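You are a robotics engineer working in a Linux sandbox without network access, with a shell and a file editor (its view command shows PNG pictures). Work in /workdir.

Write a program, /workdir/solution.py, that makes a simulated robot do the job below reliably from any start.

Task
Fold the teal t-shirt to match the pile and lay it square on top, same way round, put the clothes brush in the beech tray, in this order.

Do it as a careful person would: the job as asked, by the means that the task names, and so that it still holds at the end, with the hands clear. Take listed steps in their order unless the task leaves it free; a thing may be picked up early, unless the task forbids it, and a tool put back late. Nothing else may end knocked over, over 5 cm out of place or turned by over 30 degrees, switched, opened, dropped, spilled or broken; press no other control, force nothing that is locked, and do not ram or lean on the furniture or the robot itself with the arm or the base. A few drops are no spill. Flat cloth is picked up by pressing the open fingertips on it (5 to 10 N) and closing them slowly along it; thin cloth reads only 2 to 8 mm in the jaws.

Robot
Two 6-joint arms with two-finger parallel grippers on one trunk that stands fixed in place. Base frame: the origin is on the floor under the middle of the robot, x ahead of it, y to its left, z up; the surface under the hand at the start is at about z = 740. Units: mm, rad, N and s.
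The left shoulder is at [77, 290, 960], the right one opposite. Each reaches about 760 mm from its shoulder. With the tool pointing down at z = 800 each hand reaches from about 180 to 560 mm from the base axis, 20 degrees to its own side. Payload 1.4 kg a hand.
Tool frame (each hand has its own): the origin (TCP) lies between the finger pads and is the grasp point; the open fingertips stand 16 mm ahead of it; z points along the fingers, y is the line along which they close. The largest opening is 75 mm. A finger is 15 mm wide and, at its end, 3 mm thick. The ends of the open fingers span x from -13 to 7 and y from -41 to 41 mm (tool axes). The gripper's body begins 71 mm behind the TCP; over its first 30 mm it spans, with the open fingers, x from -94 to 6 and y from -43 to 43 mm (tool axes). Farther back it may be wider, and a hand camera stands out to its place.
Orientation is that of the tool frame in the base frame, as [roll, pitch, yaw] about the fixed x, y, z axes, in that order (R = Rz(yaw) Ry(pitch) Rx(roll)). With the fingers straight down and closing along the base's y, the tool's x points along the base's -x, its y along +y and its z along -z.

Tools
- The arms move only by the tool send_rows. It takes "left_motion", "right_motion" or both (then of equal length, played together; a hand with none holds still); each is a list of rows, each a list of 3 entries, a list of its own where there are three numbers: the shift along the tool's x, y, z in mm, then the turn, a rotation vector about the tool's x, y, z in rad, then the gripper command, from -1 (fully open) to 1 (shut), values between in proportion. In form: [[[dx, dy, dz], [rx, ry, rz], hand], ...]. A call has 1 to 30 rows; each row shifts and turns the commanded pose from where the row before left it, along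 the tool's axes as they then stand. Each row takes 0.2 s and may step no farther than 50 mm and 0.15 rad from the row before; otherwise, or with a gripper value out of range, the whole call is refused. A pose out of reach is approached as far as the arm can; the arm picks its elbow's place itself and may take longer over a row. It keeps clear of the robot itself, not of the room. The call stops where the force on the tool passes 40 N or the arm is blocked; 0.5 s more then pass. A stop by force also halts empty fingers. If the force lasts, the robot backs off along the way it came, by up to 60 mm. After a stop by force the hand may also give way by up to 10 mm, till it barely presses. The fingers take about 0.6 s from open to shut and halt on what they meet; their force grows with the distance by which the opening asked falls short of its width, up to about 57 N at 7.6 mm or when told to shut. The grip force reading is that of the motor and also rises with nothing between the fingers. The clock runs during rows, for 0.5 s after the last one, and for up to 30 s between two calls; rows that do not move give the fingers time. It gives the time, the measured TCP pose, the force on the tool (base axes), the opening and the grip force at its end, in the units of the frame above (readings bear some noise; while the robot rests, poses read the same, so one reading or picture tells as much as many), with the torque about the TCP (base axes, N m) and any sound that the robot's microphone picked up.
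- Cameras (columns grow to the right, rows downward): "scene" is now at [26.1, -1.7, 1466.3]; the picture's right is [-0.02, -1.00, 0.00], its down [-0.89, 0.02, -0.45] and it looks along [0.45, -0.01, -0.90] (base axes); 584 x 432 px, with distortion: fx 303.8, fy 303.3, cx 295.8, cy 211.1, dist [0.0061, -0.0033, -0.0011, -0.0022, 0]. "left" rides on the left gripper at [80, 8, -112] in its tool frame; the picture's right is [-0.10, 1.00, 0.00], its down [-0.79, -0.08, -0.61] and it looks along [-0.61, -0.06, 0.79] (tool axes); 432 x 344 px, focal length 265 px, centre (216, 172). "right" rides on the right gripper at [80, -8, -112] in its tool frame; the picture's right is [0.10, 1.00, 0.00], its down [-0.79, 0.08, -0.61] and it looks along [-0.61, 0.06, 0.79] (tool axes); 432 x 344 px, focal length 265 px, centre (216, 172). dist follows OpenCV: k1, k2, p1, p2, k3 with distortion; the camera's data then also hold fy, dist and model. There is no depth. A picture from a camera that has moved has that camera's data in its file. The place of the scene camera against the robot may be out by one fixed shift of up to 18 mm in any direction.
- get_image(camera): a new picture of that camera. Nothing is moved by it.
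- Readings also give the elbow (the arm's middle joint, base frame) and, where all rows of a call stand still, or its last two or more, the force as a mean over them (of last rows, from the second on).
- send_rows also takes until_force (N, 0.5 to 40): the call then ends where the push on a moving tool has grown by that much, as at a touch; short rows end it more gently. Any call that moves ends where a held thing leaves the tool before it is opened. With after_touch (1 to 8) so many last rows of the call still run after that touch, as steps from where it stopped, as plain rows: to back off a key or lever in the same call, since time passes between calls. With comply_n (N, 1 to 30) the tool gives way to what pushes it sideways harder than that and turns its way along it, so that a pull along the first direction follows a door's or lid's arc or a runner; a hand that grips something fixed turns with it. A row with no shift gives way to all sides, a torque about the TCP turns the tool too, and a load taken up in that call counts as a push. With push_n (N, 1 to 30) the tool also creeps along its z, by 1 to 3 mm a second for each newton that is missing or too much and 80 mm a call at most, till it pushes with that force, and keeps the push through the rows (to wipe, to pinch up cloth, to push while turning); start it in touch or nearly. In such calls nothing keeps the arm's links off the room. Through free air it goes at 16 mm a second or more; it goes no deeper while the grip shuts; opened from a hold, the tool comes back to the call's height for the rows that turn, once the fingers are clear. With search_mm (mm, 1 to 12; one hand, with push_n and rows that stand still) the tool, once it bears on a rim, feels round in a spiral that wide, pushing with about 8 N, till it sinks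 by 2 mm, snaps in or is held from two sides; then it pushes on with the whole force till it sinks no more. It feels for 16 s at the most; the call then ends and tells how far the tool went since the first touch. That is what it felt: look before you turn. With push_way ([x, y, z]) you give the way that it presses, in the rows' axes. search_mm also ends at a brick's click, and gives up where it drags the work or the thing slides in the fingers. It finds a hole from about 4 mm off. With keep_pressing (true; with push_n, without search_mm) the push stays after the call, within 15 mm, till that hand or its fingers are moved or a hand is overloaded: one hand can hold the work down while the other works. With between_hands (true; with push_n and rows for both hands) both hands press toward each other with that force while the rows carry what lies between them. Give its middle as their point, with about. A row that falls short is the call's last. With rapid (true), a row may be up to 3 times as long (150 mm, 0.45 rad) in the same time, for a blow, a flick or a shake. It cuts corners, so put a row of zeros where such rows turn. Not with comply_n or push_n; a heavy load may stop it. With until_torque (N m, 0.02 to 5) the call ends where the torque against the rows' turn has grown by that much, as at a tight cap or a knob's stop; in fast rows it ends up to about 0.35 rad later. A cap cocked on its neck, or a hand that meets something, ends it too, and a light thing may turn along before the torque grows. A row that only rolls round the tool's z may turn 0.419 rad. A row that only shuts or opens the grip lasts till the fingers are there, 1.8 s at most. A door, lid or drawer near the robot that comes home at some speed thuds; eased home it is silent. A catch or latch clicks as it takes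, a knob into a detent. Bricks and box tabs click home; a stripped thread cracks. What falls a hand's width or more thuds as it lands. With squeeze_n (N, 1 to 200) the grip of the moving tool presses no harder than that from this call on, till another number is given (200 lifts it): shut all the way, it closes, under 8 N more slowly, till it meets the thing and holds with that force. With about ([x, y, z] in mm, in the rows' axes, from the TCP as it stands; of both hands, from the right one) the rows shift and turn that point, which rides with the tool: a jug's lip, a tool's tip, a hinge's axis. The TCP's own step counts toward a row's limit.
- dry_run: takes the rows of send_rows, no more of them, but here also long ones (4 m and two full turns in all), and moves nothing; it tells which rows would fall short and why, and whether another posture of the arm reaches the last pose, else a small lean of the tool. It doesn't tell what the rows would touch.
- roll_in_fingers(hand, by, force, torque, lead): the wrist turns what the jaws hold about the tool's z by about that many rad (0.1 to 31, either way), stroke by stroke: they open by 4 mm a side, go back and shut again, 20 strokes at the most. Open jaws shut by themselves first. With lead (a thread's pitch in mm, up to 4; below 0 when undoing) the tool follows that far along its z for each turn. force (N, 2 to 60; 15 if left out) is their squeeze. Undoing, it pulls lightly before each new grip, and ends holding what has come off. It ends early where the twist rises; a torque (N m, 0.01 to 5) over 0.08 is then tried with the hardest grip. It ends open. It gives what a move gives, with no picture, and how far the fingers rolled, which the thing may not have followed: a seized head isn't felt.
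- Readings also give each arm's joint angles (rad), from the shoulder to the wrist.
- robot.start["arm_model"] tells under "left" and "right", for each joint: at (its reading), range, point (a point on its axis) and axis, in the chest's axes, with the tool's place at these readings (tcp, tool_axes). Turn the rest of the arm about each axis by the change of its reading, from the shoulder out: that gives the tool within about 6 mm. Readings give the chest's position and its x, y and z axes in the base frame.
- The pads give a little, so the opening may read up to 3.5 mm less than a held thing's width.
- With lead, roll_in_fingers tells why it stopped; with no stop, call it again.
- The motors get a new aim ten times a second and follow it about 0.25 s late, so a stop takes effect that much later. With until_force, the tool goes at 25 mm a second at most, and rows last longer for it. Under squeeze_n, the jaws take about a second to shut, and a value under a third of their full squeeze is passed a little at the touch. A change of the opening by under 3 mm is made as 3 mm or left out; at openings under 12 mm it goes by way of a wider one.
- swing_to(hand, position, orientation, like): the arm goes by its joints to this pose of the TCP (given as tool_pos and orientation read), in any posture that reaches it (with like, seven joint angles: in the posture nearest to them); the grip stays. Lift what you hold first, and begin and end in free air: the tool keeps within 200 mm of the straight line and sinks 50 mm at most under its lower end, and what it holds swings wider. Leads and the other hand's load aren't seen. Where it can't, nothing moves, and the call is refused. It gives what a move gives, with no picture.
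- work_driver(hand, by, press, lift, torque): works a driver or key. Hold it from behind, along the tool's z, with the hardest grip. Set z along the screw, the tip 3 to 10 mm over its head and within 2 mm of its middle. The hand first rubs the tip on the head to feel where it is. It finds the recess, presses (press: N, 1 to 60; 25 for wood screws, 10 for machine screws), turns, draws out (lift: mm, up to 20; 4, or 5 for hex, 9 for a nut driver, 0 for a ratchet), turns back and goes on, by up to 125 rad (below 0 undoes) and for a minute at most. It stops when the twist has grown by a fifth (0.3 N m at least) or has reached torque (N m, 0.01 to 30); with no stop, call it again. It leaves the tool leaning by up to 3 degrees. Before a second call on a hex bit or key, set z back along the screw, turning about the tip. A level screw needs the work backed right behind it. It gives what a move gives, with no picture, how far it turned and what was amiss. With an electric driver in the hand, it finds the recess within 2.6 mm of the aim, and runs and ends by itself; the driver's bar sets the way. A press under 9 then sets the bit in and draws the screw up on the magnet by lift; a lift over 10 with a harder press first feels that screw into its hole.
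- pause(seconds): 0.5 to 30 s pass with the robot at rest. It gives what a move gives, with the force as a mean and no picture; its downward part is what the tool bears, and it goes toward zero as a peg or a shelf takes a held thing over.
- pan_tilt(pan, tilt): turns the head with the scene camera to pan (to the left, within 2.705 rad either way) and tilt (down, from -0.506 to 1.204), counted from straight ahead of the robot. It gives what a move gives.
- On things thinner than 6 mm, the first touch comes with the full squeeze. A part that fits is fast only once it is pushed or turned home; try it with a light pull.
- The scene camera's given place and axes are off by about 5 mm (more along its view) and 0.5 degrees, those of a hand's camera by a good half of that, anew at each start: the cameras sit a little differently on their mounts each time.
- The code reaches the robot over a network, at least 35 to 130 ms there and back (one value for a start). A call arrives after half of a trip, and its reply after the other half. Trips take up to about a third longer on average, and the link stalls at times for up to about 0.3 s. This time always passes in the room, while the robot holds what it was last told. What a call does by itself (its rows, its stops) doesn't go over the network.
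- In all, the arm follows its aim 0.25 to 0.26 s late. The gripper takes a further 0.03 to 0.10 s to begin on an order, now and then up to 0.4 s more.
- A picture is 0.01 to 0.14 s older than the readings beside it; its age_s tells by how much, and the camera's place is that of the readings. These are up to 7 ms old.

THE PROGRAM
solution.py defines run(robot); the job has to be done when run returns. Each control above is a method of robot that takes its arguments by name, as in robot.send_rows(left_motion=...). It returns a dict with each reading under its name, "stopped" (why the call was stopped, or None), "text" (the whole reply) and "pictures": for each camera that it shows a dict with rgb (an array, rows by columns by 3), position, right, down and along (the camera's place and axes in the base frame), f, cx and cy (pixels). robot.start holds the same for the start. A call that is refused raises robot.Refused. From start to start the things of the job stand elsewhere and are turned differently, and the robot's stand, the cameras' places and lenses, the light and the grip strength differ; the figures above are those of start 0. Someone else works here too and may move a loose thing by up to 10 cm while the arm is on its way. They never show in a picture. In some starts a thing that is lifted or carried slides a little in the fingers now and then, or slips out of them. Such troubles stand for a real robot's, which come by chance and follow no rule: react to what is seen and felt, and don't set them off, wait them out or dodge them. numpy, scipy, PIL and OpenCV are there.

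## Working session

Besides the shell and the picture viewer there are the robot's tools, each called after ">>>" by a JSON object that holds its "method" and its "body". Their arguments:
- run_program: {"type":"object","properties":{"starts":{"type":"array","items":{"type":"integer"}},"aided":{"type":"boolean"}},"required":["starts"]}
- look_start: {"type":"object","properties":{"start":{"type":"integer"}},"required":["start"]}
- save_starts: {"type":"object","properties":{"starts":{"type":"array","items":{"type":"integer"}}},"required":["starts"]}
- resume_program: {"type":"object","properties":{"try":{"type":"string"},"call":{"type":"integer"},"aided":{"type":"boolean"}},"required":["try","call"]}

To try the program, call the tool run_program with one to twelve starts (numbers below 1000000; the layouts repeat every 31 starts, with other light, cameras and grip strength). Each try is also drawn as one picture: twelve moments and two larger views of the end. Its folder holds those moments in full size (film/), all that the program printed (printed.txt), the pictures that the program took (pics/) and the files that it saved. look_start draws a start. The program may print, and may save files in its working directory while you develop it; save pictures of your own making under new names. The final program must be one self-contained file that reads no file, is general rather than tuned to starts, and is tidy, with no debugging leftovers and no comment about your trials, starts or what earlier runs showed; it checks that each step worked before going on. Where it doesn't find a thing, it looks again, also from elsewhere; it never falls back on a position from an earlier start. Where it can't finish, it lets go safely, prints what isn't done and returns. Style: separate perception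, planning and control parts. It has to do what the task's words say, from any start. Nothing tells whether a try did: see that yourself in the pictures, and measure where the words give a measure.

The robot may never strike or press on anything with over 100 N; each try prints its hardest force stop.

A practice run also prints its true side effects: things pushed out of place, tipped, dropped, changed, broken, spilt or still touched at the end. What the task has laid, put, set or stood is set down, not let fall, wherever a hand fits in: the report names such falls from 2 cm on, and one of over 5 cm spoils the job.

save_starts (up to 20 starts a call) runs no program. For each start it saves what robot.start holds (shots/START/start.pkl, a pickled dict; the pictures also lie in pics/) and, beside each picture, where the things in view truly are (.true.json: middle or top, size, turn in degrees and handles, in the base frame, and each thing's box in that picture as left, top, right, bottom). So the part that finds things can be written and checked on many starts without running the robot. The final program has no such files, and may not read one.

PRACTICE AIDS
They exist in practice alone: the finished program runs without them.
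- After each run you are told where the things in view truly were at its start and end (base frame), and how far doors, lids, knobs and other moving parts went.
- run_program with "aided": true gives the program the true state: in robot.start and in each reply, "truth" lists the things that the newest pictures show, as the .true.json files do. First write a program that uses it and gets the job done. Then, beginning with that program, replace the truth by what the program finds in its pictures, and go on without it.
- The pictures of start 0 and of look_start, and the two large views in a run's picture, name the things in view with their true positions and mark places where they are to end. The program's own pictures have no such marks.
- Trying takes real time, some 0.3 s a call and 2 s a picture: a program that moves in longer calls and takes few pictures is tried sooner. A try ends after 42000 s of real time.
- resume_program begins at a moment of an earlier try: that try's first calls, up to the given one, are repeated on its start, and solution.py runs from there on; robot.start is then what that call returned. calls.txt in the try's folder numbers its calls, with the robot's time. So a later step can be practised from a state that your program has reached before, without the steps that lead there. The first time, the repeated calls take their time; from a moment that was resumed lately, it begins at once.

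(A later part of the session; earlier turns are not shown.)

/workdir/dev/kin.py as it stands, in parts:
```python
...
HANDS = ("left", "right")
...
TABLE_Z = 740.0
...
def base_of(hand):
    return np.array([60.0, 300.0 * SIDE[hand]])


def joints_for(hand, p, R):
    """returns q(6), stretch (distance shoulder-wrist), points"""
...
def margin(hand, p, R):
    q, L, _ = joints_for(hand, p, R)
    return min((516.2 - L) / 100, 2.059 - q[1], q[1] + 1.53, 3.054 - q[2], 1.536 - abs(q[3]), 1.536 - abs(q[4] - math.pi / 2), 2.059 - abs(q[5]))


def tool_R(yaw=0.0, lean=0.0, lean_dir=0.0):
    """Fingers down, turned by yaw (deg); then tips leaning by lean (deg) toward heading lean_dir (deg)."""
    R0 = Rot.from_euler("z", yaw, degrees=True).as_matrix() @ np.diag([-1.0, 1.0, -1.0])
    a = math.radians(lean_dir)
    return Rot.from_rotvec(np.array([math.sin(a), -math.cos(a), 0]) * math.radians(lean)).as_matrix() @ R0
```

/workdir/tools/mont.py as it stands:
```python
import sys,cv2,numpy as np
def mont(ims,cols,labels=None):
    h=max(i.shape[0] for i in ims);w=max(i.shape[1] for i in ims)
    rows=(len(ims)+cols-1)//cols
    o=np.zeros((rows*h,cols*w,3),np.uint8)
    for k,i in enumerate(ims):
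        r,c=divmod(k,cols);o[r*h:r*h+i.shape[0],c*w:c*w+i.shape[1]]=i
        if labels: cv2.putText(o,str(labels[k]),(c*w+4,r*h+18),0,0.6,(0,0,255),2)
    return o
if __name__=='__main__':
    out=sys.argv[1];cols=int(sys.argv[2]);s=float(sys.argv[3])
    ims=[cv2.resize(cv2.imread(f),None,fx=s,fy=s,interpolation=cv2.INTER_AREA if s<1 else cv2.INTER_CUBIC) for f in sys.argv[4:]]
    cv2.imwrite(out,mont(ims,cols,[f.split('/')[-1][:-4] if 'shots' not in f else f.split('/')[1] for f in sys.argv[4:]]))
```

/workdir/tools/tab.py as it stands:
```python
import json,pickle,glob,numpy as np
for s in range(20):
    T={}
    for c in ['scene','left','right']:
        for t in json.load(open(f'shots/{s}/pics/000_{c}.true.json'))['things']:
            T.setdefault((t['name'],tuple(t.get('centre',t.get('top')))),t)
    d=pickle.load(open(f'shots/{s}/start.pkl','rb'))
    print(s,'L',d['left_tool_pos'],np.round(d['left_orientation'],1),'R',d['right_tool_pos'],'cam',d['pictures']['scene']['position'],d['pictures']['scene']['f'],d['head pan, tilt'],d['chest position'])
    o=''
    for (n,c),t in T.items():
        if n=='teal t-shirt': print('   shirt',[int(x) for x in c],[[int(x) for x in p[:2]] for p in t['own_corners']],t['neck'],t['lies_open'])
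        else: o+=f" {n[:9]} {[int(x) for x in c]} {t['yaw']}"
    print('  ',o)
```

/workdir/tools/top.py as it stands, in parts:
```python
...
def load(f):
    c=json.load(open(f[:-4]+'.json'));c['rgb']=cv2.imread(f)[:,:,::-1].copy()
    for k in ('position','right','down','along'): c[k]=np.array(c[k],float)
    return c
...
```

```bash
cd /workdir && sed -i 's/for s in range(20):/import sys\nfor s in map(int,sys.argv[1:]):/' tools/tab.py && python3 tools/tab.py 31 62 93 124 155 186 | cut -c1-200; python3 tools/top.py shots/{3,8,16,18}/pics/000_scene.png -s 0.5 -b -250 1100 -750 850
```

```text
31 L [301.4, 143.4, 1017.7] [-3.1 -0.  -3.1] R [307.5, -126.4, 958.3] cam [2.4900e+01 2.0000e-01 1.4654e+03] 285.2 [0.003, 1.122] [0.1, 0.1, 960.1]
   shirt [384, 37, 747] [[220, 198], [202, -86], [418, -202], [496, 262]] [573.0, 9.0, 746.0] 0.67
    clothes b [303, 333, 756] 114.0 tee tray [519, -367, 745] -95.0 folded te [306, -395, 771] -91.0 folded te [303, -392, 750] -93.0 beech tra [519, -367, 752] -95.0
62 L [348.5, 183.9, 958.2] [-3.1 -0.  -3.1] R [305.8, -130.4, 958.5] cam [ 2.6400e+01 -8.0000e-01  1.4665e+03] 287.4 [-0.012, 1.107] [0.1, 0.0, 960.0]
   shirt [384, 37, 747] [[220, 198], [202, -86], [418, -202], [496, 262]] [573.0, 9.0, 746.0] 0.67
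    clothes b [303, 333, 756] 114.0 tee tray [519, -367, 745] -95.0 folded te [306, -395, 771] -91.0 folded te [303, -392, 750] -93.0 beech tra [519, -367, 752] -95.0 wheel kno [420, 530, 749] -90.0
93 L [306.4, 129.8, 958.5] [-3.1 -0.   3.1] R [304.8, -132.5, 958.3] cam [  25.4    3.8 1465.8] 233.2 [0.054, 1.115] [-0.1, 0.0, 959.7]
   shirt [384, 37, 747] [[220, 198], [202, -86], [418, -202], [496, 262]] [573.0, 9.0, 746.0] 0.67
    clothes b [303, 333, 756] 114.0 tee tray [519, -367, 745] -95.0 folded te [306, -395, 771] -91.0 folded te [303, -392, 750] -93.0 beech tra [519, -367, 752] -95.0
124 L [355.3, 173.2, 958.6] [3.1 0.  3.1] R [302.7, -140.6, 958.7] cam [  24.8    5.3 1465.4] 235.1 [0.075, 1.121] [-0.1, 0.2, 960.2]
   shirt [384, 37, 747] [[220, 198], [202, -86], [418, -202], [496, 262]] [573.0, 9.0, 746.0] 0.67
    clothes b [303, 333, 756] 114.0 tee tray [519, -367, 745] -95.0 folded te [306, -395, 771] -91.0 folded te [303, -392, 750] -93.0 beech tra [519, -367, 752] -95.0 wheel kno [420, 530, 749] -90.0
155 L [312.1, 114.8, 988.0] [-3.1 -0.   3.1] R [314.6, -108.0, 958.6] cam [2.5100e+01 1.0000e+00 1.4655e+03] 303.0 [0.014, 1.121] [-0.1, -0.1, 960.0]
   shirt [384, 37, 747] [[220, 198], [202, -86], [418, -202], [496, 262]] [573.0, 9.0, 746.0] 0.67
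    clothes b [303, 333, 756] 114.0 tee tray [519, -367, 745] -95.0 folded te [306, -395, 771] -91.0 folded te [303, -392, 750] -93.0 beech tra [519, -367, 752] -95.0
186 L [354.6, 171.8, 958.3] [-3.1 -0.   3.1] R [312.0, -114.6, 981.5] cam [2.5900e+01 1.4000e+00 1.4662e+03] 262.6 [0.021, 1.11] [-0.1, -0.0, 959.9]
   shirt [384, 37, 747] [[220, 198], [202, -86], [418, -202], [496, 262]] [573.0, 9.0, 746.0] 0.67
    clothes b [303, 333, 756] 114.0 tee tray [519, -367, 745] -95.0 folded te [306, -395, 771] -91.0 folded te [303, -392, 750] -93.0 beech tra [519, -367, 752] -95.0 wheel kno [420, 530, 749] -90.0
```

View /workdir/v/a.png

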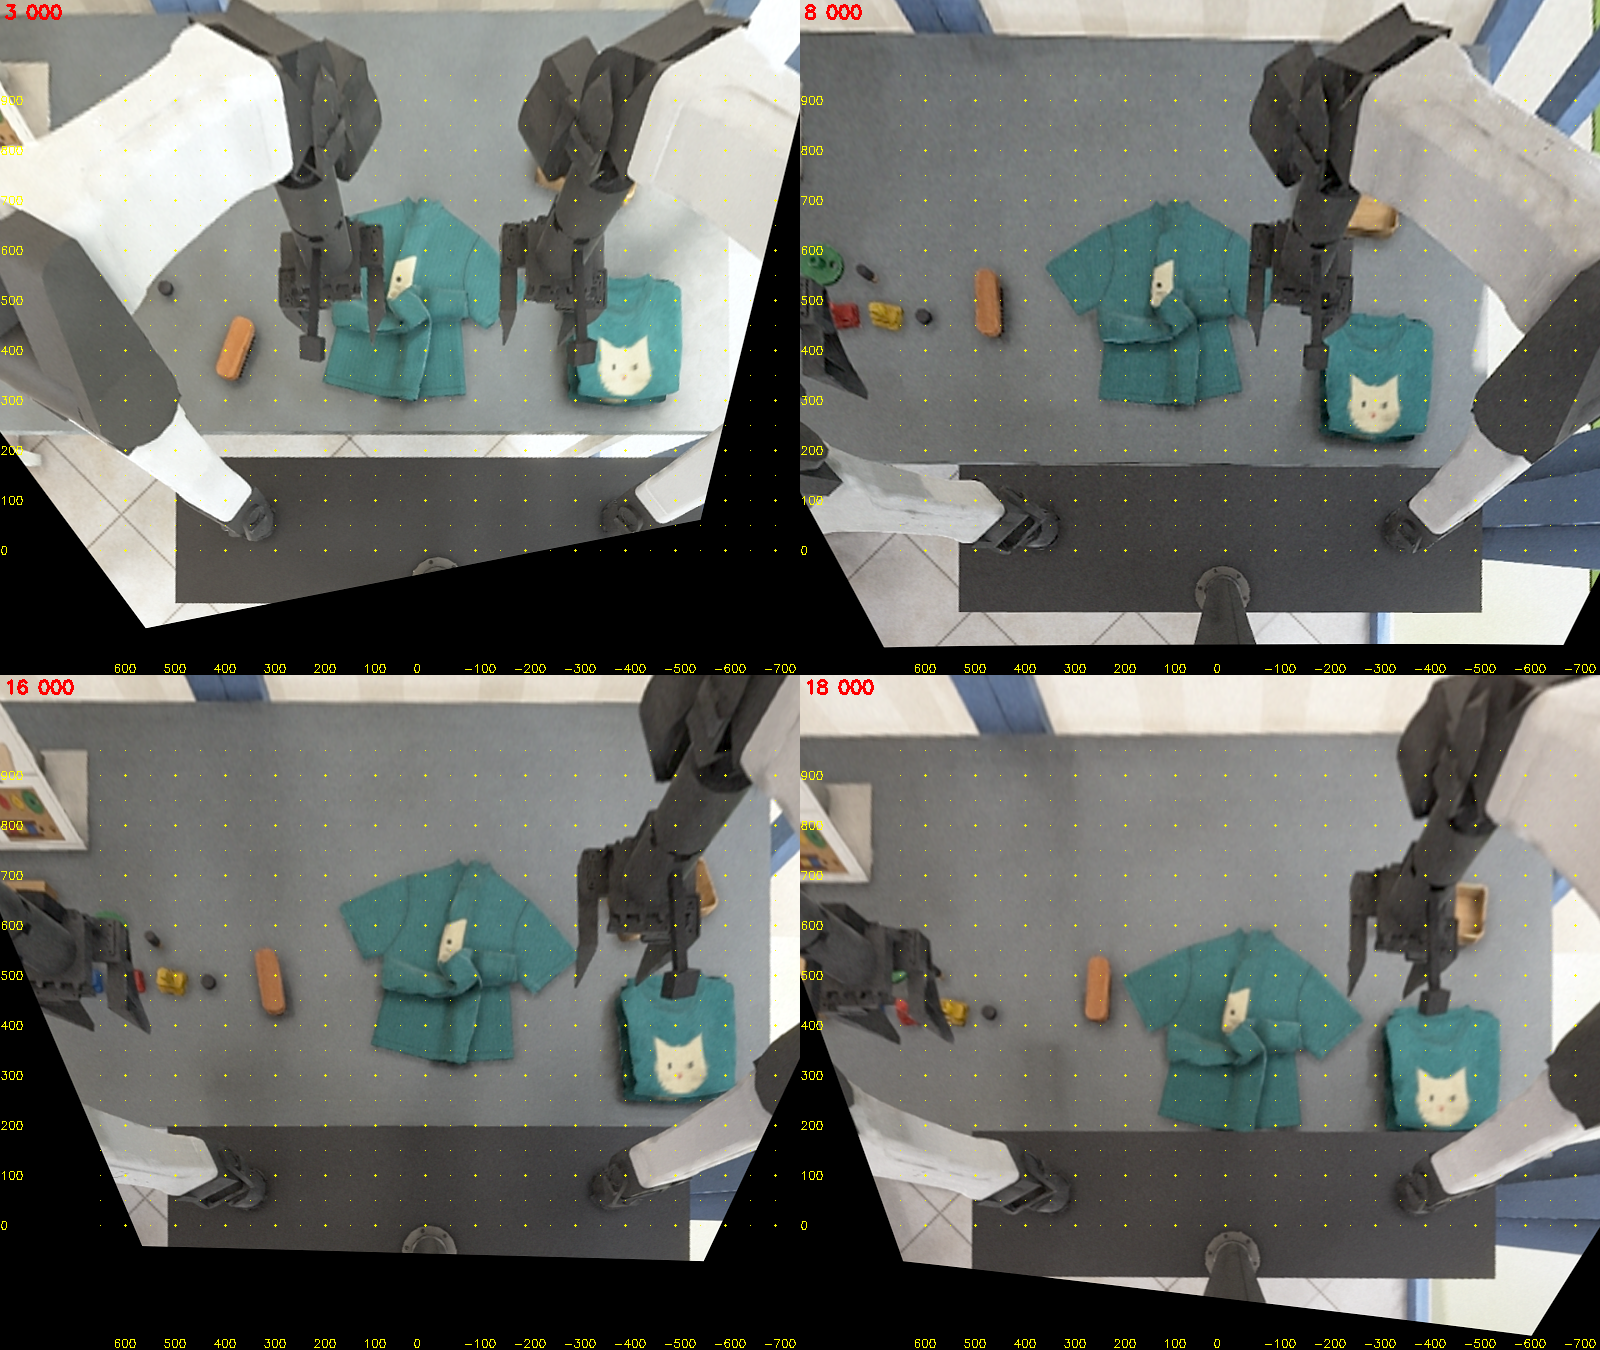

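```bash
cd /workdir && cat > dev/kin2.py <<'E'

from scipy.optimize import least_squares

TIP = np.array([-3.0, 0.0, 16.0])
# spheres round the hand, tool frame: x, y, z, radius
HULL = np.array([[90, 0, -125, 27], [6, 46, -71, 3], [6, -46, -71, 3], [-94, 46, -71, 3], [-94, -46, -71, 3],
                 [-44, 0, -125, 42], [-44, 0, -170, 55], [-44, 0, -240, 50], [-3, 0, 0, 0]], float)


def strain(hand, tip, R, floor=TABLE_Z):
    p = tip - R @ TIP
    q, L, _ = joints_for(hand, p, R)
    P = p + HULL[:, :3] @ R.T
    gap = np.stack([P[:, 0] - 152, np.abs(P[:, 1]) - 402, P[:, 2] - 908], 1)
    plate = np.linalg.norm(np.maximum(gap, 0), axis=1) + np.minimum(gap.max(1), 0)
    limits = [(L - 508) / 150, q[1] - 2.0, q[2] - 2.85, abs(q[3]) - 1.48, abs(q[4] - math.pi / 2) - 1.3, abs(q[5]) - 2.0]
    return np.maximum(np.concatenate([limits, (floor + 5 + HULL[:-1, 3] - P[:-1, 2]) / 120, (HULL[:, 3] + 18 - plate) / 120]), 0)


def feasible_R(hand, tip, R, weights=(1, 1, 1), floor=TABLE_Z):
    tip = np.array([tip[0], tip[1], max(tip[2], floor)])
    if strain(hand, tip, R, floor).max() <= 0:
        return R, 0.0
    w = np.array(weights, float)
    f = lambda r: np.concatenate([w * r, 30 * strain(hand, tip, R @ cv2.Rodrigues(r)[0], floor)])
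    r = least_squares(f, np.zeros(3), method="lm", diff_step=None, max_nfev=120, xtol=1e-3, ftol=1e-3).x
    R = R @ cv2.Rodrigues(r)[0]
    return R, strain(hand, tip, R, floor).max()


def heading(hand, p):
    d = np.asarray(p[:2]) - base_of(hand)
    return math.degrees(math.atan2(d[1], d[0]))
E
cat > dev/ctl1.py <<'E'


class Ctl:
    def __init__(s, robot):
        s.r = robot
        s.last = robot.start
        s.cmd = {h: s.meas(h) for h in HANDS}
        s.open = {h: (0.0 if s.last[h + "_grasp_force"] > 5 else min(s.last[h + "_opening"], 75)) for h in HANDS}
        s.t0 = time.time()
        s.n = 0
        s.shirt = None

    def meas(s, h):
        R = Rot.from_euler("xyz", s.last[h + "_orientation"]).as_matrix()
        return np.array(s.last[h + "_tool_pos"], float) + R @ TIP, R

    def log(s, tag, hands=HANDS):
        L = s.last
        print(f"#{s.n} {tag} t={L['time_s']} wall={time.time()-s.t0:.0f}", L['stopped'] or "")
        for h in hands:
            p, R = s.meas(h)
            e = np.degrees(Rot.from_matrix(R @ s.cmd[h][1].T).magnitude())
            print(f"    {h[0]} tip={p.round()} err={np.round(p-s.cmd[h][0])} rot={e:.0f} z={R[:,2].round(1)} F={np.round(L[h+'_ft_force'])} op={L[h+'_opening']} gf={L[h+'_grasp_force']:.0f}")

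    def play(s, paths, tag="", **kw):
        n = len(next(iter(paths.values())))
        size = math.ceil(n / math.ceil(n / 30))
        for i in range(0, n, size):
            a = {}
            for h, path in paths.items():
                rows = []
                p0, R0 = s.cmd[h]
                for p, R, g in path[i:i + size]:
                    rows.append([(R0.T @ (p - R @ TIP - p0) + TIP).tolist(), Rot.from_matrix(R0.T @ R).as_rotvec().tolist(), float(np.clip(1 - 2 * g / 75, -1, 1))])
                    p0, R0 = p, R
                    s.open[h] = g
                s.cmd[h] = (p0, R0)
                a[h + "_motion"] = rows
            s.last = s.r.send_rows(**a, **kw)
            s.n += 1
            s.log(tag, list(paths))
            if s.last["stopped"]:
                for h in paths:
                    s.cmd[h] = s.meas(h)
                break
        return s.last

    def go(s, tag, *keys, **kw):
        """keys: dict(left=(tip,R,open), right=..., step=, n=)"""
        hands = [h for h in HANDS if any(h in k for k in keys)]
        cur = {h: (*s.cmd[h], s.open[h]) for h in hands}
        paths = {h: [] for h in hands}
        for k in keys:
            n = k.get("n", 1)
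            G = {}
            for h in hands:
                g = list(k.get(h, ())) + [None] * 3
                p0, R0, o0 = cur[h]
                p = p0 if g[0] is None else np.array(g[0], float)
                R, bad = feasible_R(h, p, R0 if g[1] is None else g[1]) if not k.get("raw") else (R0 if g[1] is None else g[1], 0)
                if bad > 0.04:
                    print("   !! strain", tag, h, p, round(bad, 2))
                rv = Rot.from_matrix(R0.T @ R).as_rotvec()
                G[h] = (p, R, o0 if g[2] is None else g[2], rv)
                n = max(n, math.ceil((np.linalg.norm(p - p0) + 16 * np.linalg.norm(rv)) / k.get("step", 30)), math.ceil(np.linalg.norm(rv) / 0.14))
            for h, (p, R, o, rv) in G.items():
                p0, R0, o0 = cur[h]
                paths[h] += [(p0 + (p - p0) * t, R0 @ Rot.from_rotvec(rv * t).as_matrix(), o0 + (o - o0) * t) for t in np.arange(1, n + 1) / n]
                cur[h] = (p, R, o)
        return s.play(paths, tag, **kw)

    def pic(s, cam="scene"):
        r = s.r.get_image(camera=cam)
        s.n += 1
        T = r.get("truth", [])
        for t in T if isinstance(T, list) else T.get("things", []):
            if t["name"] == "teal t-shirt":
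                s.shirt = t
                I = lambda v: np.array(v).astype(int).tolist()
                if cam == "scene":
                    print("   truth c", I(t["centre"]), "own", I(t["own_corners"]), "neck", I(t["neck"]), "top", t["top_z"], "open", t["lies_open"], "cor", I(np.array(t["corners"])[:, :2]))
        print(f"#{s.n} pic {cam}")
        return r["pictures"][cam]

    def park(s):
        up = {h: (np.array([max(s.cmd[h][0][0], 290), s.cmd[h][0][1], max(s.cmd[h][0][2], 870)]),) for h in HANDS}
        s.go("park", dict(step=45, **up), dict(step=48, left=([300, 470, 950], tool_R(35)), right=([300, -470, 950], tool_R(-35))))
        return s.pic()

    def pinch(s, press=11, z=742, rows=6, look=False, **grips):
        """hand=(xy, R, opening)"""
        G = {}
        for h, (xy, R, o) in grips.items():
            R, bad = feasible_R(h, [xy[0], xy[1], z], R, (4, 0.5, 1))
            print("   pinch", h, np.round(xy), "z", R[:, 2].round(2), "y", R[:, 1].round(2), round(bad, 2))
            G[h] = (xy, R, o)
        at = lambda zz, o=None: {h: ([xy[0], xy[1], zz], R, oo if o is None else o) for h, (xy, R, oo) in G.items()}
        s.go("over", dict(step=48, **at(z + 90)), dict(step=30, **at(z + 30)))
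        s.go("press", dict(step=12, **at(z - press)))
        if look:
            for h in G: s.pic(h)
        s.go("close", dict(n=rows, **at(z - press - 3, 0)), dict(n=2, **at(z - press + 2, 0)))
        if look:
            for h in G: s.pic(h)
        return {h: G[h][1] for h in G}
E
python3 - <<'E'
import pickle
print({pickle.load(open(f'shots/{31*k}/start.pkl','rb'))['pictures']['scene']['f']:k for k in range(12)})
E
cat > dev/var.py <<'E'


def variant(robot):
    F = VARIANT_F
    f = robot.start["pictures"]["scene"]["f"] if "scene" in robot.start.get("pictures", {}) else robot.get_image(camera="scene")["pictures"]["scene"]["f"]
    return F.get(f, 0)
E
python3 - <<'E' >> dev/var.py
import pickle
print('VARIANT_F =',{pickle.load(open(f'shots/{31*k}/start.pkl','rb'))['pictures']['scene']['f']:k for k in range(12)})
E
cat > dev/e2.py <<'E'


def run(robot):
    v = variant(robot)
    print("variant", v)
    c = Ctl(robot)
    y0 = 20
    def both(x, z, half, Rl=None, Rr=None, o=None, **k):
        return dict(left=([x, y0 + half, z], Rl, o), right=([x, y0 - half, z], Rr if Rr is not None else Rl, o), **k)
    def lay(half, Rs, Re, hang):
        # Rs(lean) -> (Rl,Rr)
        c.go("up", both(480, 1050, half, *Rs(50)), both(560, 740 + hang + 30, half, *Rs(85)), step=None) if False else None
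        c.go("up", both(480, 1050, half, *Rs(50)), both(560, 740 + hang + 40, half, *Rs(85)), both(765, 740 + hang + 15, half, *Rs(100)))
        c.pic()
        c.go("lay", both(735, 740 + hang - 20, half, *Rs(95), step=20), both(650, 740 + hang - 80, half, *Rs(80), step=25), both(450, 740 + hang - 250, half, *Rs(45), step=35),
             both(310, 840, half, *Rs(10), step=35), both(245, 775, half, *Re, step=25), both(225, 752, half, *Re, step=15))
        c.pic()
        c.go("open", both(224, 752, half, o=30, n=3), both(215, 775, half, step=12), both(240, 830, half))
        c.park()
    if v in (0, 1):
        if v == 0:
            c.pinch(look=True, left=((537, 128), tool_R(0), 36), right=((500, -103), tool_R(0), 36))
            half = 148
        else:
            c.pinch(look=True, left=((505, 200), tool_R(15), 36), right=((455, -152), tool_R(-15), 36))
            half = 212
        c.go("lift", dict(left=(c.cmd["left"][0] + [0, 0, 60],), right=(c.cmd["right"][0] + [0, 0, 60],), step=20), both(490, 880, half, tool_R(0, 20)))
        lay(half, lambda a: (tool_R(0, a),), (tool_R(0, 15, 180),), 455 if v == 0 else 440)
    else:
        if v == 2:
            c.pinch(look=True, left=((542, 128), tool_R(-80), 36), right=((505, -103), tool_R(70), 36))
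            half = 158
        else:
            c.pinch(look=True, left=((510, 200), tool_R(-70), 36), right=((458, -155), tool_R(55), 36))
            half = 222
        Rs = lambda a: (tool_R(-90, a), tool_R(90, a))
        c.go("lift", dict(left=(c.cmd["left"][0] + [0, 0, 60],), right=(c.cmd["right"][0] + [0, 0, 60],), step=20), both(490, 880, half, *Rs(20)))
        lay(half, Rs, Rs(-10), 455 if v == 2 else 440)
E
cat > mk.sh <<'E'
cd /workdir; cat dev/kin.py dev/kin2.py dev/ctl1.py dev/var.py "$@" > solution.py; python3 -m py_compile solution.py; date
E
cat > tools/fake.py <<'E'
"""Runs solution.py on a kinematic stand-in, to catch slips of the pen and poses out of reach."""
import sys,pickle,numpy as np,importlib.util
from scipy.spatial.transform import Rotation as Rot
sp=importlib.util.spec_from_file_location('solution','/workdir/solution.py');S=importlib.util.module_from_spec(sp);sp.loader.exec_module(S)
class Fake:
    class Refused(Exception):pass
    def __init__(s,k):
        s.start=pickle.load(open(f'/workdir/shots/{k}/start.pkl','rb'));s.d=dict(s.start)
    def send_rows(s,**a):
        s.d=dict(s.d)
        for h in('left','right'):
            if h+'_motion' not in a: continue
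            p=np.array(s.d[h+'_tool_pos']);R=Rot.from_euler('xyz',s.d[h+'_orientation']).as_matrix();rows=a[h+'_motion'];assert len(rows)<=30
            m=9
            for d,r,g in rows:
                k=3 if a.get('rapid') else 1
                assert np.linalg.norm(d)<=50*k and np.linalg.norm(r)<=.15*k and abs(g)<=1,(d,r,g)
                p=p+R@d;R=R@Rot.from_rotvec(r).as_matrix();m=min(m,S.margin(h,p,R))
            if m<0: print('   !! OUT OF REACH',h,round(m,2))
            s.d[h+'_tool_pos']=p;s.d[h+'_orientation']=Rot.from_matrix(R).as_euler('xyz');s.d[h+'_opening']=max(3,(1-g)*37.5)
        s.d['time_s']=round(s.d['time_s']+.2*len(rows)+.6,1)
        return s.d
    def get_image(s,camera): return s.d
    def pan_tilt(s,**k): return s.d
    def pause(s,**k): return s.d
for k in sys.argv[1:]: S.run(Fake(int(k)))
E
sh mk.sh dev/e2.py; python3 tools/fake.py 0 31 62 93 | grep -E '!!|variant|pinch|park|Error|File'
```

```text
{303.8: 0, 285.2: 1, 287.4: 2, 233.2: 3, 235.1: 4, 303.0: 5, 262.6: 6, 267.3: 7, 288.2: 8, 285.3: 9, 263.4: 10, 294.4: 11}
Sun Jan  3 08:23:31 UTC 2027
variant 0
   pinch left [537 128] z [ 0.08 -0.   -1.  ] y [-0.  1. -0.] 0.0
   pinch right [ 500 -103] z [ 0.  0. -1.] y [0. 1. 0.] 0.0
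#14 park t=24.6 wall=0 
variant 1
   pinch left [505 200] z [ 0.  0. -1.] y [-0.26  0.97  0.  ] 0.0
   pinch right [ 455 -152] z [ 0.  0. -1.] y [0.26 0.97 0.  ] 0.0
#14 park t=23.8 wall=0 
variant 2
   pinch left [542 128] z [ 0.01 -0.05 -1.  ] y [0.99 0.17 0.  ] 0.0
   pinch right [ 505 -103] z [ 0.  0. -1.] y [-0.94  0.34  0.  ] 0.0
#14 park t=27.2 wall=0 
variant 3
   pinch left [510 200] z [ 0.  0. -1.] y [0.94 0.34 0.  ] 0.0
   pinch right [ 458 -155] z [ 0.  0. -1.] y [-0.82  0.57  0.  ] 0.0
#14 park t=26.6 wall=0 
```

>>> {"method": "run_program", "body": {"starts": [0,31,62,93], "aided": true}}

```text
start 0: the program ran to its end; ended at 27 s after 15 calls; force stops 0; side effects: none; picture: runs/005_start0/film.png
truly, at the start (base frame, mm): teal t-shirt middle [384.0, 37.0, 747.0], its own corners (two of the hem, then the upper outer ends) [[220.0, 198.0, 742.0], [202.0, -86.0, 742.0], [418.0, -202.0, 743.0], [496.0, 262.0, 743.0]], the middle of its top edge [573.0, 9.0, 746.0], 67% lying open; clothes brush middle [303.0, 333.0, 756.0], turned 114.0 degrees; tee tray top [519.0, -367.0, 745.0], turned -95.0 degrees; folded teal t-shirt middle [306.0, -395.0, 771.0], turned -91.0 degrees; folded teal t-shirt middle [303.0, -392.0, 750.0], turned -93.0 degrees
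truly, at the end (base frame, mm): teal t-shirt middle [373.0, 41.0, 746.0], its own corners (two of the hem, then the upper outer ends) [[609.0, 230.0, 742.0], [625.0, -115.0, 752.0], [294.0, -187.0, 756.0], [316.0, 170.0, 757.0]], the middle of its top edge [223.0, 24.0, 768.0], 83% lying open; clothes brush middle [303.0, 333.0, 756.0], turned 114.0 degrees; tee tray top [519.0, -367.0, 745.0], turned -95.0 degrees; folded teal t-shirt middle [306.0, -395.0, 771.0], turned -91.0 degrees; folded teal t-shirt middle [303.0, -392.0, 750.0], turned -93.0 degrees; wheel knob middle [420.0, 530.0, 749.0], turned -90.0 degrees; yellow slider middle [422.0, 602.0, 757.0], turned -102.0 degrees; beech tray middle [519.0, -367.0, 752.0], turned -95.0 degrees; stop peg middle [495.0, 630.0, 755.0], turned -90.0 degrees; red slider middle [422.0, 685.0, 757.0], turned -82.0 degrees; blue slider middle [422.0, 768.0, 757.0], turned -85.0 degrees; treat wheel middle [520.0, 730.0, 749.0], turned -90.0 degrees
0 -103] z [ 0.  0. -1.] y [0. 1. 0.] 0.0
#1 over t=2.4 wall=2 
    l tip=[536. 128. 778.] err=[-1. -0.  6.] rot=0 z=[ 0.1 -0.  -1. ] F=[-2.  1.  0.] op=36.0 gf=0
    r tip=[ 502. -101.  778.] err=[2. 2. 6.] rot=1 z=[ 0.  0. -1.] F=[ 0.  1. -0.] op=36.0 gf=0
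#2 press t=3.8 wall=15 
    l tip=[538. 127. 744.] err=[ 1. -1. 13.] rot=1 z=[ 0.1 -0.  -1. ] F=[-0. -1.  2.] op=36.0 gf=0
    r tip=[ 502. -100.  743.] err=[ 2.  3. 12.] rot=1 z=[ 0.  0. -1.] F=[-2. -2.  3.] op=36.0 gf=0
#3 pic left
#4 pic right
#5 close t=7.5 wall=82 
    l tip=[539. 126. 744.] err=[ 2. -2. 11.] rot=1 z=[ 0.1 -0.  -1. ] F=[-4.  1.  3.] op=3.1 gf=57
    r tip=[502. -98. 743.] err=[ 2.  5. 10.] rot=1 z=[ 0.  0. -1.] F=[4. 2. 2.] op=1.4 gf=57
#6 pic left
#7 pic right
#8 lift t=9.9 wall=114 
    l tip=[489. 164. 877.] err=[-1. -4. -3.] rot=1 z=[ 0.3 -0.  -0.9] F=[ 4. -2.  0.] op=3.1 gf=57
    r tip=[ 489. -124.  876.] err=[-1.  4. -4.] rot=1 z=[ 0.3  0.  -0.9] F=[6. 3. 0.] op=1.4 gf=57
#9 up t=15.0 wall=159 
    l tip=[ 764.  163. 1211.] err=[-1. -5.  1.] rot=1 z=[ 1.  -0.   0.2] F=[-5.  2. -1.] op=3.1 gf=57
    r tip=[ 763. -124. 1213.] err=[-2.  4.  3.] rot=0 z=[1.  0.  0.2] F=[-2. -1.  0.] op=1.4 gf=57
   truth c [778, 40, 1027] own [[771, 223, 783], [762, -106, 769], [811, -119, 1100], [839, 171, 1126]] neck [799, 37, 1209] top 1240.0 open 0.13 cor [[808, -152], [839, 171], [771, 223], [771, -160]]
#10 pic scene
#11 lay t=21.5 wall=230 
    l tip=[229. 165. 755.] err=[ 4. -3.  3.] rot=2 z=[-0.4 -0.  -0.9] F=[-2. -1.  3.] op=3.1 gf=57
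    r tip=[ 228. -123.  751.] err=[ 3.  5. -1.] rot=1 z=[-0.4  0.  -0.9] F=[-2. -0.  2.] op=1.4 gf=58
   truth c [375, 40, 746] own [[609, 230, 742], [625, -115, 752], [298, -191, 756], [316, 167, 760]] neck [253, 30, 773] top 802.0 open 0.8 cor [[227, -147], [625, -115], [608, 238], [212, 177]]
#12 pic scene
#13 open t=24.1 wall=267 
    l tip=[238. 169. 826.] err=[-2.  1. -4.] rot=1 z=[-0.4  0.  -0.9] F=[ 0. -0. -2.] op=29.9 gf=0
    r tip=[ 237. -127.  825.] err=[-3.  1. -5.] rot=1 z=[-0.4 -0.  -0.9] F=[-1.  1. -1.] op=29.6 gf=0
#14 park t=26.7 wall=269 
    l tip=[300. 469. 951.] err=[ 0. -1.  1.] rot=1 z=[ 0.  0. -1.] F=[-2. -2. -1.] op=29.9 gf=0
    r tip=[ 302. -469.  945.] err=[ 2.  1. -5.] rot=0 z=[ 0. -0. -1.] F=[-3.  2. -1.] op=29.6 gf=0
   truth c [373, 41, 746] own [[609, 230, 742], [625, -115, 752], [294, -187, 756], [316, 170, 757]] neck [223, 24, 768] top 782.0 open 0.83 cor [[261, -172], [625, -115], [608, 238], [207, 179]]
#15 pic scene

start 31: the program ran to its end; ended at 26 s after 15 calls; force stops 0; side effects: none; picture: runs/005_start31/film.png
truly, at the start (base frame, mm): teal t-shirt middle [384.0, 37.0, 747.0], its own corners (two of the hem, then the upper outer ends) [[220.0, 198.0, 742.0], [202.0, -86.0, 742.0], [418.0, -202.0, 743.0], [496.0, 262.0, 743.0]], the middle of its top edge [573.0, 9.0, 746.0], 67% lying open; clothes brush middle [303.0, 333.0, 756.0], turned 114.0 degrees; tee tray top [519.0, -367.0, 745.0], turned -95.0 degrees; folded teal t-shirt middle [306.0, -395.0, 771.0], turned -91.0 degrees; folded teal t-shirt middle [303.0, -392.0, 750.0], turned -93.0 degrees; beech tray middle [519.0, -367.0, 752.0], turned -95.0 degrees
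truly, at the end (base frame, mm): teal t-shirt middle [340.0, 22.0, 745.0], its own corners (two of the hem, then the upper outer ends) [[582.0, 204.0, 742.0], [580.0, -157.0, 746.0], [229.0, -237.0, 759.0], [224.0, 280.0, 759.0]], the middle of its top edge [286.0, 21.0, 747.0], 81% lying open; clothes brush middle [303.0, 333.0, 756.0], turned 114.0 degrees; tee tray top [519.0, -367.0, 745.0], turned -95.0 degrees; folded teal t-shirt middle [306.0, -395.0, 771.0], turned -91.0 degrees; folded teal t-shirt middle [303.0, -392.0, 750.0], turned -93.0 degrees; wheel knob middle [420.0, 530.0, 749.0], turned -90.0 degrees; yellow slider middle [422.0, 602.0, 757.0], turned -102.0 degrees; beech tray middle [519.0, -367.0, 752.0], turned -95.0 degrees; red slider middle [422.0, 685.0, 757.0], turned -82.0 degrees; stop peg middle [495.0, 630.0, 755.0], turned -90.0 degrees; blue slider middle [422.0, 768.0, 757.0], turned -85.0 degrees; treat wheel middle [520.0, 730.0, 749.0], turned -90.0 degrees
 right [ 455 -152] z [ 0.  0. -1.] y [0.26 0.97 0.  ] 0.0
#1 over t=2.2 wall=1 
    l tip=[508. 198. 779.] err=[ 3. -2.  7.] rot=1 z=[ 0. -0. -1.] F=[ 2. -1.  0.] op=35.9 gf=0
    r tip=[ 457. -150.  778.] err=[2. 2. 6.] rot=1 z=[ 0.  0. -1.] F=[0. 1. 2.] op=35.9 gf=0
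#2 press t=3.5 wall=16 
    l tip=[509. 197. 742.] err=[ 4. -3. 11.] rot=1 z=[ 0. -0. -1.] F=[ 1. -1.  4.] op=35.9 gf=0
    r tip=[ 457. -149.  742.] err=[ 2.  3. 11.] rot=1 z=[ 0.  0. -1.] F=[-1.  0.  6.] op=35.9 gf=0
#3 pic left
#4 pic right
#5 close t=7.1 wall=79 
    l tip=[508. 197. 742.] err=[ 3. -3.  9.] rot=1 z=[ 0. -0. -1.] F=[ 4. -1.  4.] op=3.0 gf=57
    r tip=[ 458. -148.  742.] err=[3. 4. 9.] rot=1 z=[ 0.  0. -1.] F=[-2.  0.  4.] op=2.7 gf=57
#6 pic left
#7 pic right
#8 lift t=9.2 wall=112 
    l tip=[491. 226. 877.] err=[ 1. -6. -3.] rot=1 z=[ 0.3 -0.  -0.9] F=[ 6. -2.  1.] op=3.0 gf=57
    r tip=[ 489. -187.  876.] err=[-1.  5. -4.] rot=1 z=[ 0.3  0.  -0.9] F=[ 2.  3. -0.] op=2.7 gf=57
#9 up t=14.0 wall=177 
    l tip=[ 761.  228. 1190.] err=[-4. -4. -5.] rot=1 z=[ 1.  -0.   0.1] F=[-9.  1. -3.] op=3.0 gf=57
    r tip=[ 764. -186. 1195.] err=[-1.  6.  0.] rot=1 z=[1.  0.  0.2] F=[2. 2. 1.] op=2.7 gf=57
   truth c [773, 26, 1039] own [[788, 208, 789], [796, -143, 785], [804, -208, 1179], [750, 270, 1188]] neck [807, 24, 1143] top 1210.0 open 0.16 cor [[763, -192], [812, -211], [776, 255], [741, 271]]
#10 pic scene
#11 lay t=20.5 wall=266 
    l tip=[227. 228. 753.] err=[ 2. -4.  1.] rot=1 z=[-0.4 -0.  -0.9] F=[-1. -1.  2.] op=3.0 gf=57
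    r tip=[ 229. -188.  753.] err=[4. 4. 1.] rot=2 z=[-0.4  0.  -0.9] F=[0. 1. 1.] op=2.7 gf=57
   truth c [341, 20, 745] own [[582, 204, 742], [584, -157, 746], [243, -230, 752], [243, 268, 753]] neck [286, 18, 746] top 771.0 open 0.81 cor [[226, -245], [584, -157], [582, 204], [218, 279]]
#12 pic scene
#13 open t=23.0 wall=284 
    l tip=[236. 232. 828.] err=[-4.  0. -2.] rot=1 z=[-0.4 -0.  -0.9] F=[ 1. -0. -1.] op=30.2 gf=0
    r tip=[ 237. -191.  827.] err=[-3.  1. -3.] rot=1 z=[-0.4 -0.  -0.9] F=[-2.  1. -0.] op=29.4 gf=0
#14 park t=25.4 wall=285 
    l tip=[298. 471. 950.] err=[-2.  1. -0.] rot=0 z=[-0.  0. -1.] F=[0. 1. 1.] op=30.2 gf=0
    r tip=[ 299. -468.  950.] err=[-1.  2.  0.] rot=1 z=[-0. -0. -1.] F=[ 2. -1.  2.] op=29.4 gf=0
   truth c [340, 22, 745] own [[582, 204, 742], [580, -157, 746], [229, -237, 759], [224, 280, 759]] neck [286, 21, 747] top 770.0 open 0.81 cor [[219, -248], [580, -157], [582, 204], [211, 287]]
#15 pic scene

start 62: the program ran to its end; ended at 29 s after 15 calls; force stops 0; side effects: none; picture: runs/005_start62/film.png
truly, at the start (base frame, mm): teal t-shirt middle [384.0, 37.0, 747.0], its own corners (two of the hem, then the upper outer ends) [[220.0, 198.0, 742.0], [202.0, -86.0, 742.0], [418.0, -202.0, 743.0], [496.0, 262.0, 743.0]], the middle of its top edge [573.0, 9.0, 746.0], 67% lying open; clothes brush middle [303.0, 333.0, 756.0], turned 114.0 degrees; tee tray top [519.0, -367.0, 745.0], turned -95.0 degrees; folded teal t-shirt middle [306.0, -395.0, 771.0], turned -91.0 degrees; folded teal t-shirt middle [303.0, -392.0, 750.0], turned -93.0 degrees; beech tray middle [519.0, -367.0, 752.0], turned -95.0 degrees; wheel knob middle [420.0, 530.0, 749.0], turned -90.0 degrees
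truly, at the end (base frame, mm): teal t-shirt middle [403.0, 31.0, 745.0], its own corners (two of the hem, then the upper outer ends) [[651.0, 210.0, 742.0], [657.0, -132.0, 747.0], [300.0, -139.0, 741.0], [292.0, 267.0, 742.0]], the middle of its top edge [192.0, 13.0, 742.0], 93% lying open; clothes brush middle [303.0, 333.0, 756.0], turned 114.0 degrees; tee tray top [519.0, -367.0, 745.0], turned -95.0 degrees; folded teal t-shirt middle [306.0, -395.0, 771.0], turned -91.0 degrees; folded teal t-shirt middle [303.0, -392.0, 750.0], turned -93.0 degrees; wheel knob middle [420.0, 530.0, 749.0], turned -90.0 degrees; yellow slider middle [422.0, 602.0, 757.0], turned -102.0 degrees; beech tray middle [519.0, -367.0, 752.0], turned -95.0 degrees; stop peg middle [495.0, 630.0, 755.0], turned -90.0 degrees; red slider middle [422.0, 685.0, 757.0], turned -82.0 degrees; blue slider middle [422.0, 768.0, 757.0], turned -85.0 degrees; treat wheel middle [520.0, 730.0, 749.0], turned -90.0 degrees
-103] z [ 0.  0. -1.] y [-0.94  0.34  0.  ] 0.0
#1 over t=3.4 wall=2 
    l tip=[542. 128. 778.] err=[ 0. -0.  6.] rot=0 z=[ 0.  -0.1 -1. ] F=[ 0.  0. -0.] op=36.0 gf=0
    r tip=[ 505. -100.  778.] err=[0. 3. 6.] rot=1 z=[ 0.  0. -1.] F=[-7. -4.  1.] op=36.0 gf=0
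#2 press t=4.7 wall=15 
    l tip=[543. 128. 744.] err=[ 1. -0. 13.] rot=1 z=[ 0. -0. -1.] F=[-2.  1.  2.] op=36.0 gf=0
    r tip=[ 507. -100.  742.] err=[ 2.  3. 11.] rot=1 z=[ 0.  0. -1.] F=[4. 2. 4.] op=36.0 gf=0
#3 pic left
#4 pic right
#5 close t=8.3 wall=82 
    l tip=[546. 128. 745.] err=[ 4. -0. 12.] rot=1 z=[ 0. -0. -1.] F=[-4.  2.  3.] op=2.9 gf=54
    r tip=[ 507. -101.  742.] err=[2. 2. 9.] rot=1 z=[ 0.  0. -1.] F=[-4. -2.  1.] op=1.7 gf=57
#6 pic left
#7 pic right
#8 lift t=10.6 wall=116 
    l tip=[489. 173. 878.] err=[-1. -5. -2.] rot=1 z=[ 0.3 -0.  -0.9] F=[ 4. -2. -0.] op=2.9 gf=53
    r tip=[ 490. -133.  875.] err=[-0.  5. -5.] rot=1 z=[ 0.3  0.  -0.9] F=[ 4.  4. -0.] op=1.7 gf=57
#9 up t=15.6 wall=166 
    l tip=[ 763.  173. 1207.] err=[-2. -5. -3.] rot=1 z=[ 1.  -0.   0.2] F=[-9.  3. -3.] op=2.9 gf=53
    r tip=[ 762. -133. 1211.] err=[-3.  5.  1.] rot=1 z=[1.  0.  0.2] F=[-9. -2. -3.] op=1.7 gf=57
   truth c [774, 34, 1035] own [[791, 212, 786], [755, -122, 780], [732, -145, 1098], [807, 213, 1120]] neck [740, 24, 1233] top 1254.0 open 0.16 cor [[758, -178], [779, -182], [807, 213], [727, 226]]
#10 pic scene
#11 lay t=22.0 wall=246 
    l tip=[234. 171. 754.] err=[ 9. -7.  2.] rot=2 z=[-0.1 -0.  -1. ] F=[1. 0. 2.] op=2.9 gf=53
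    r tip=[ 233. -132.  755.] err=[8. 6. 3.] rot=2 z=[-0.1  0.  -1. ] F=[ 0. -0.  1.] op=1.4 gf=57
   truth c [404, 32, 746] own [[652, 210, 742], [657, -132, 747], [300, -139, 741], [299, 267, 742]] neck [244, 19, 777] top 797.0 open 0.87 cor [[242, -167], [657, -132], [651, 220], [256, 246]]
#12 pic scene
#13 open t=24.8 wall=270 
    l tip=[236. 179. 827.] err=[-4.  1. -3.] rot=1 z=[-0.2  0.  -1. ] F=[-0. -1. -2.] op=29.6 gf=0
    r tip=[ 236. -142.  826.] err=[-4. -4. -4.] rot=1 z=[-0.2 -0.  -1. ] F=[-0. -0. -1.] op=30.2 gf=0
#14 park t=28.9 wall=273 
    l tip=[299. 470. 951.] err=[-1. -0.  1.] rot=1 z=[ 0.  0. -1.] F=[-2. -1. -0.] op=29.6 gf=0
    r tip=[ 300. -468.  950.] err=[ 0.  2. -0.] rot=1 z=[ 0.  0. -1.] F=[-2.  2. -2.] op=30.2 gf=0
   truth c [403, 31, 745] own [[651, 210, 742], [657, -132, 747], [300, -139, 741], [292, 267, 742]] neck [192, 13, 742] top 771.0 open 0.93 cor [[263, -183], [657, -132], [650, 220], [259, 252]]
#15 pic scene

start 93: the program ran to its end; ended at 29 s after 15 calls; force stops 0; side effects: none; picture: runs/005_start93/film.png
truly, at the start (base frame, mm): teal t-shirt middle [384.0, 37.0, 747.0], its own corners (two of the hem, then the upper outer ends) [[220.0, 198.0, 742.0], [202.0, -86.0, 742.0], [418.0, -202.0, 743.0], [496.0, 262.0, 743.0]], the middle of its top edge [573.0, 9.0, 746.0], 67% lying open; clothes brush middle [303.0, 333.0, 756.0], turned 114.0 degrees; tee tray top [519.0, -367.0, 745.0], turned -95.0 degrees; folded teal t-shirt middle [306.0, -395.0, 771.0], turned -91.0 degrees; folded teal t-shirt middle [303.0, -392.0, 750.0], turned -93.0 degrees; beech tray middle [519.0, -367.0, 752.0], turned -95.0 degrees
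truly, at the end (base frame, mm): teal t-shirt middle [368.0, 19.0, 744.0], its own corners (two of the hem, then the upper outer ends) [[605.0, 212.0, 742.0], [620.0, -147.0, 743.0], [250.0, -254.0, 751.0], [237.0, 277.0, 756.0]], the middle of its top edge [290.0, 9.0, 748.0], 86% lying open; clothes brush middle [303.0, 333.0, 756.0], turned 114.0 degrees; tee tray top [519.0, -367.0, 745.0], turned -95.0 degrees; folded teal t-shirt middle [306.0, -395.0, 771.0], turned -91.0 degrees; folded teal t-shirt middle [303.0, -392.0, 750.0], turned -93.0 degrees; wheel knob middle [420.0, 530.0, 749.0], turned -90.0 degrees; yellow slider middle [422.0, 602.0, 757.0], turned -102.0 degrees; beech tray middle [519.0, -367.0, 752.0], turned -95.0 degrees; stop peg middle [495.0, 630.0, 755.0], turned -90.0 degrees; red slider middle [422.0, 685.0, 757.0], turned -82.0 degrees; blue slider middle [422.0, 768.0, 757.0], turned -85.0 degrees; treat wheel middle [520.0, 730.0, 749.0], turned -90.0 degrees
 [ 458 -155] z [ 0.  0. -1.] y [-0.82  0.57  0.  ] 0.0
#1 over t=2.8 wall=2 
    l tip=[513. 199. 778.] err=[ 3. -1.  6.] rot=1 z=[ 0. -0. -1.] F=[-0. -2.  1.] op=36.0 gf=0
    r tip=[ 461. -151.  779.] err=[3. 4. 7.] rot=1 z=[ 0.  0. -1.] F=[ 0. -0.  1.] op=36.0 gf=0
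#2 press t=4.1 wall=15 
    l tip=[514. 197. 743.] err=[ 4. -3. 12.] rot=1 z=[ 0. -0. -1.] F=[-2.  2.  5.] op=36.0 gf=0
    r tip=[ 461. -151.  741.] err=[ 3.  4. 10.] rot=1 z=[ 0.  0. -1.] F=[-0.  1.  5.] op=36.0 gf=0
#3 pic left
#4 pic right
#5 close t=7.8 wall=79 
    l tip=[513. 199. 743.] err=[ 3. -1. 10.] rot=1 z=[ 0.  0. -1.] F=[ 1. -0.  5.] op=2.7 gf=57
    r tip=[ 461. -151.  741.] err=[3. 4. 8.] rot=1 z=[ 0.  0. -1.] F=[2. 1. 4.] op=2.9 gf=57
#6 pic left
#7 pic right
#8 lift t=10.4 wall=116 
    l tip=[488. 236. 876.] err=[-2. -6. -4.] rot=1 z=[ 0.3 -0.  -0.9] F=[ 2. -2.  0.] op=2.7 gf=58
    r tip=[ 488. -196.  875.] err=[-2.  6. -5.] rot=1 z=[ 0.3  0.  -0.9] F=[1. 2. 0.] op=2.9 gf=56
#9 up t=15.2 wall=163 
    l tip=[ 763.  235. 1188.] err=[-2. -7. -7.] rot=2 z=[ 1.  -0.   0.1] F=[-8.  1. -2.] op=2.7 gf=57
    r tip=[ 763. -194. 1192.] err=[-2.  8. -3.] rot=1 z=[1.  0.  0.2] F=[-9. -1. -2.] op=2.7 gf=56
   truth c [772, 28, 1048] own [[777, 212, 802], [783, -141, 796], [794, -232, 1183], [755, 293, 1185]] neck [798, 24, 1148] top 1201.0 open 0.15 cor [[768, -218], [800, -236], [756, 296], [745, 297]]
#10 pic scene
#11 lay t=21.6 wall=231 
    l tip=[233. 237. 753.] err=[ 8. -5.  1.] rot=2 z=[-0.1 -0.  -1. ] F=[ 0. -1.  1.] op=2.7 gf=57
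    r tip=[ 234. -195.  754.] err=[9. 7. 2.] rot=2 z=[-0.1  0.  -1. ] F=[2. 1. 0.] op=2.5 gf=55
   truth c [369, 24, 746] own [[610, 212, 742], [619, -147, 744], [250, -253, 752], [268, 280, 754]] neck [287, 18, 754] top 795.0 open 0.86 cor [[250, -253], [619, -147], [610, 212], [258, 296]]
#12 pic scene
#13 open t=24.6 wall=257 
    l tip=[237. 242. 827.] err=[-3.  0. -3.] rot=1 z=[-0.2  0.  -1. ] F=[-1.  0. -1.] op=30.4 gf=0
    r tip=[ 236. -202.  828.] err=[-4. -0. -2.] rot=1 z=[-0.2 -0.  -1. ] F=[-1.  0. -2.] op=30.2 gf=0
#14 park t=28.8 wall=259 
    l tip=[299. 469. 950.] err=[-1. -1.  0.] rot=0 z=[ 0. -0. -1.] F=[-2. -2. -1.] op=30.4 gf=0
    r tip=[ 299. -467.  951.] err=[-1.  3.  1.] rot=1 z=[ 0.  0. -1.] F=[-3.  2. -3.] op=30.2 gf=0
   truth c [368, 19, 744] own [[605, 212, 742], [620, -147, 743], [250, -254, 751], [237, 277, 756]] neck [290, 9, 748] top 779.0 open 0.86 cor [[250, -254], [620, -147], [605, 212], [238, 286]]
#15 pic scene
```

```bash
cd /workdir; ls runs/005_start0/pics | grep png | tr '\n' ' '; python3 tools/top.py $(for s in 0 31 62 93; do ls runs/005_start$s/pics/*scene.png | tail -1; done) -s 1 -b 160 720 -330 400
```

```text
000_left.png 000_right.png 000_scene.png 003_left.png 004_right.png 007_left.png 008_right.png 012_scene.png 015_scene.png 019_scene.png 
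```

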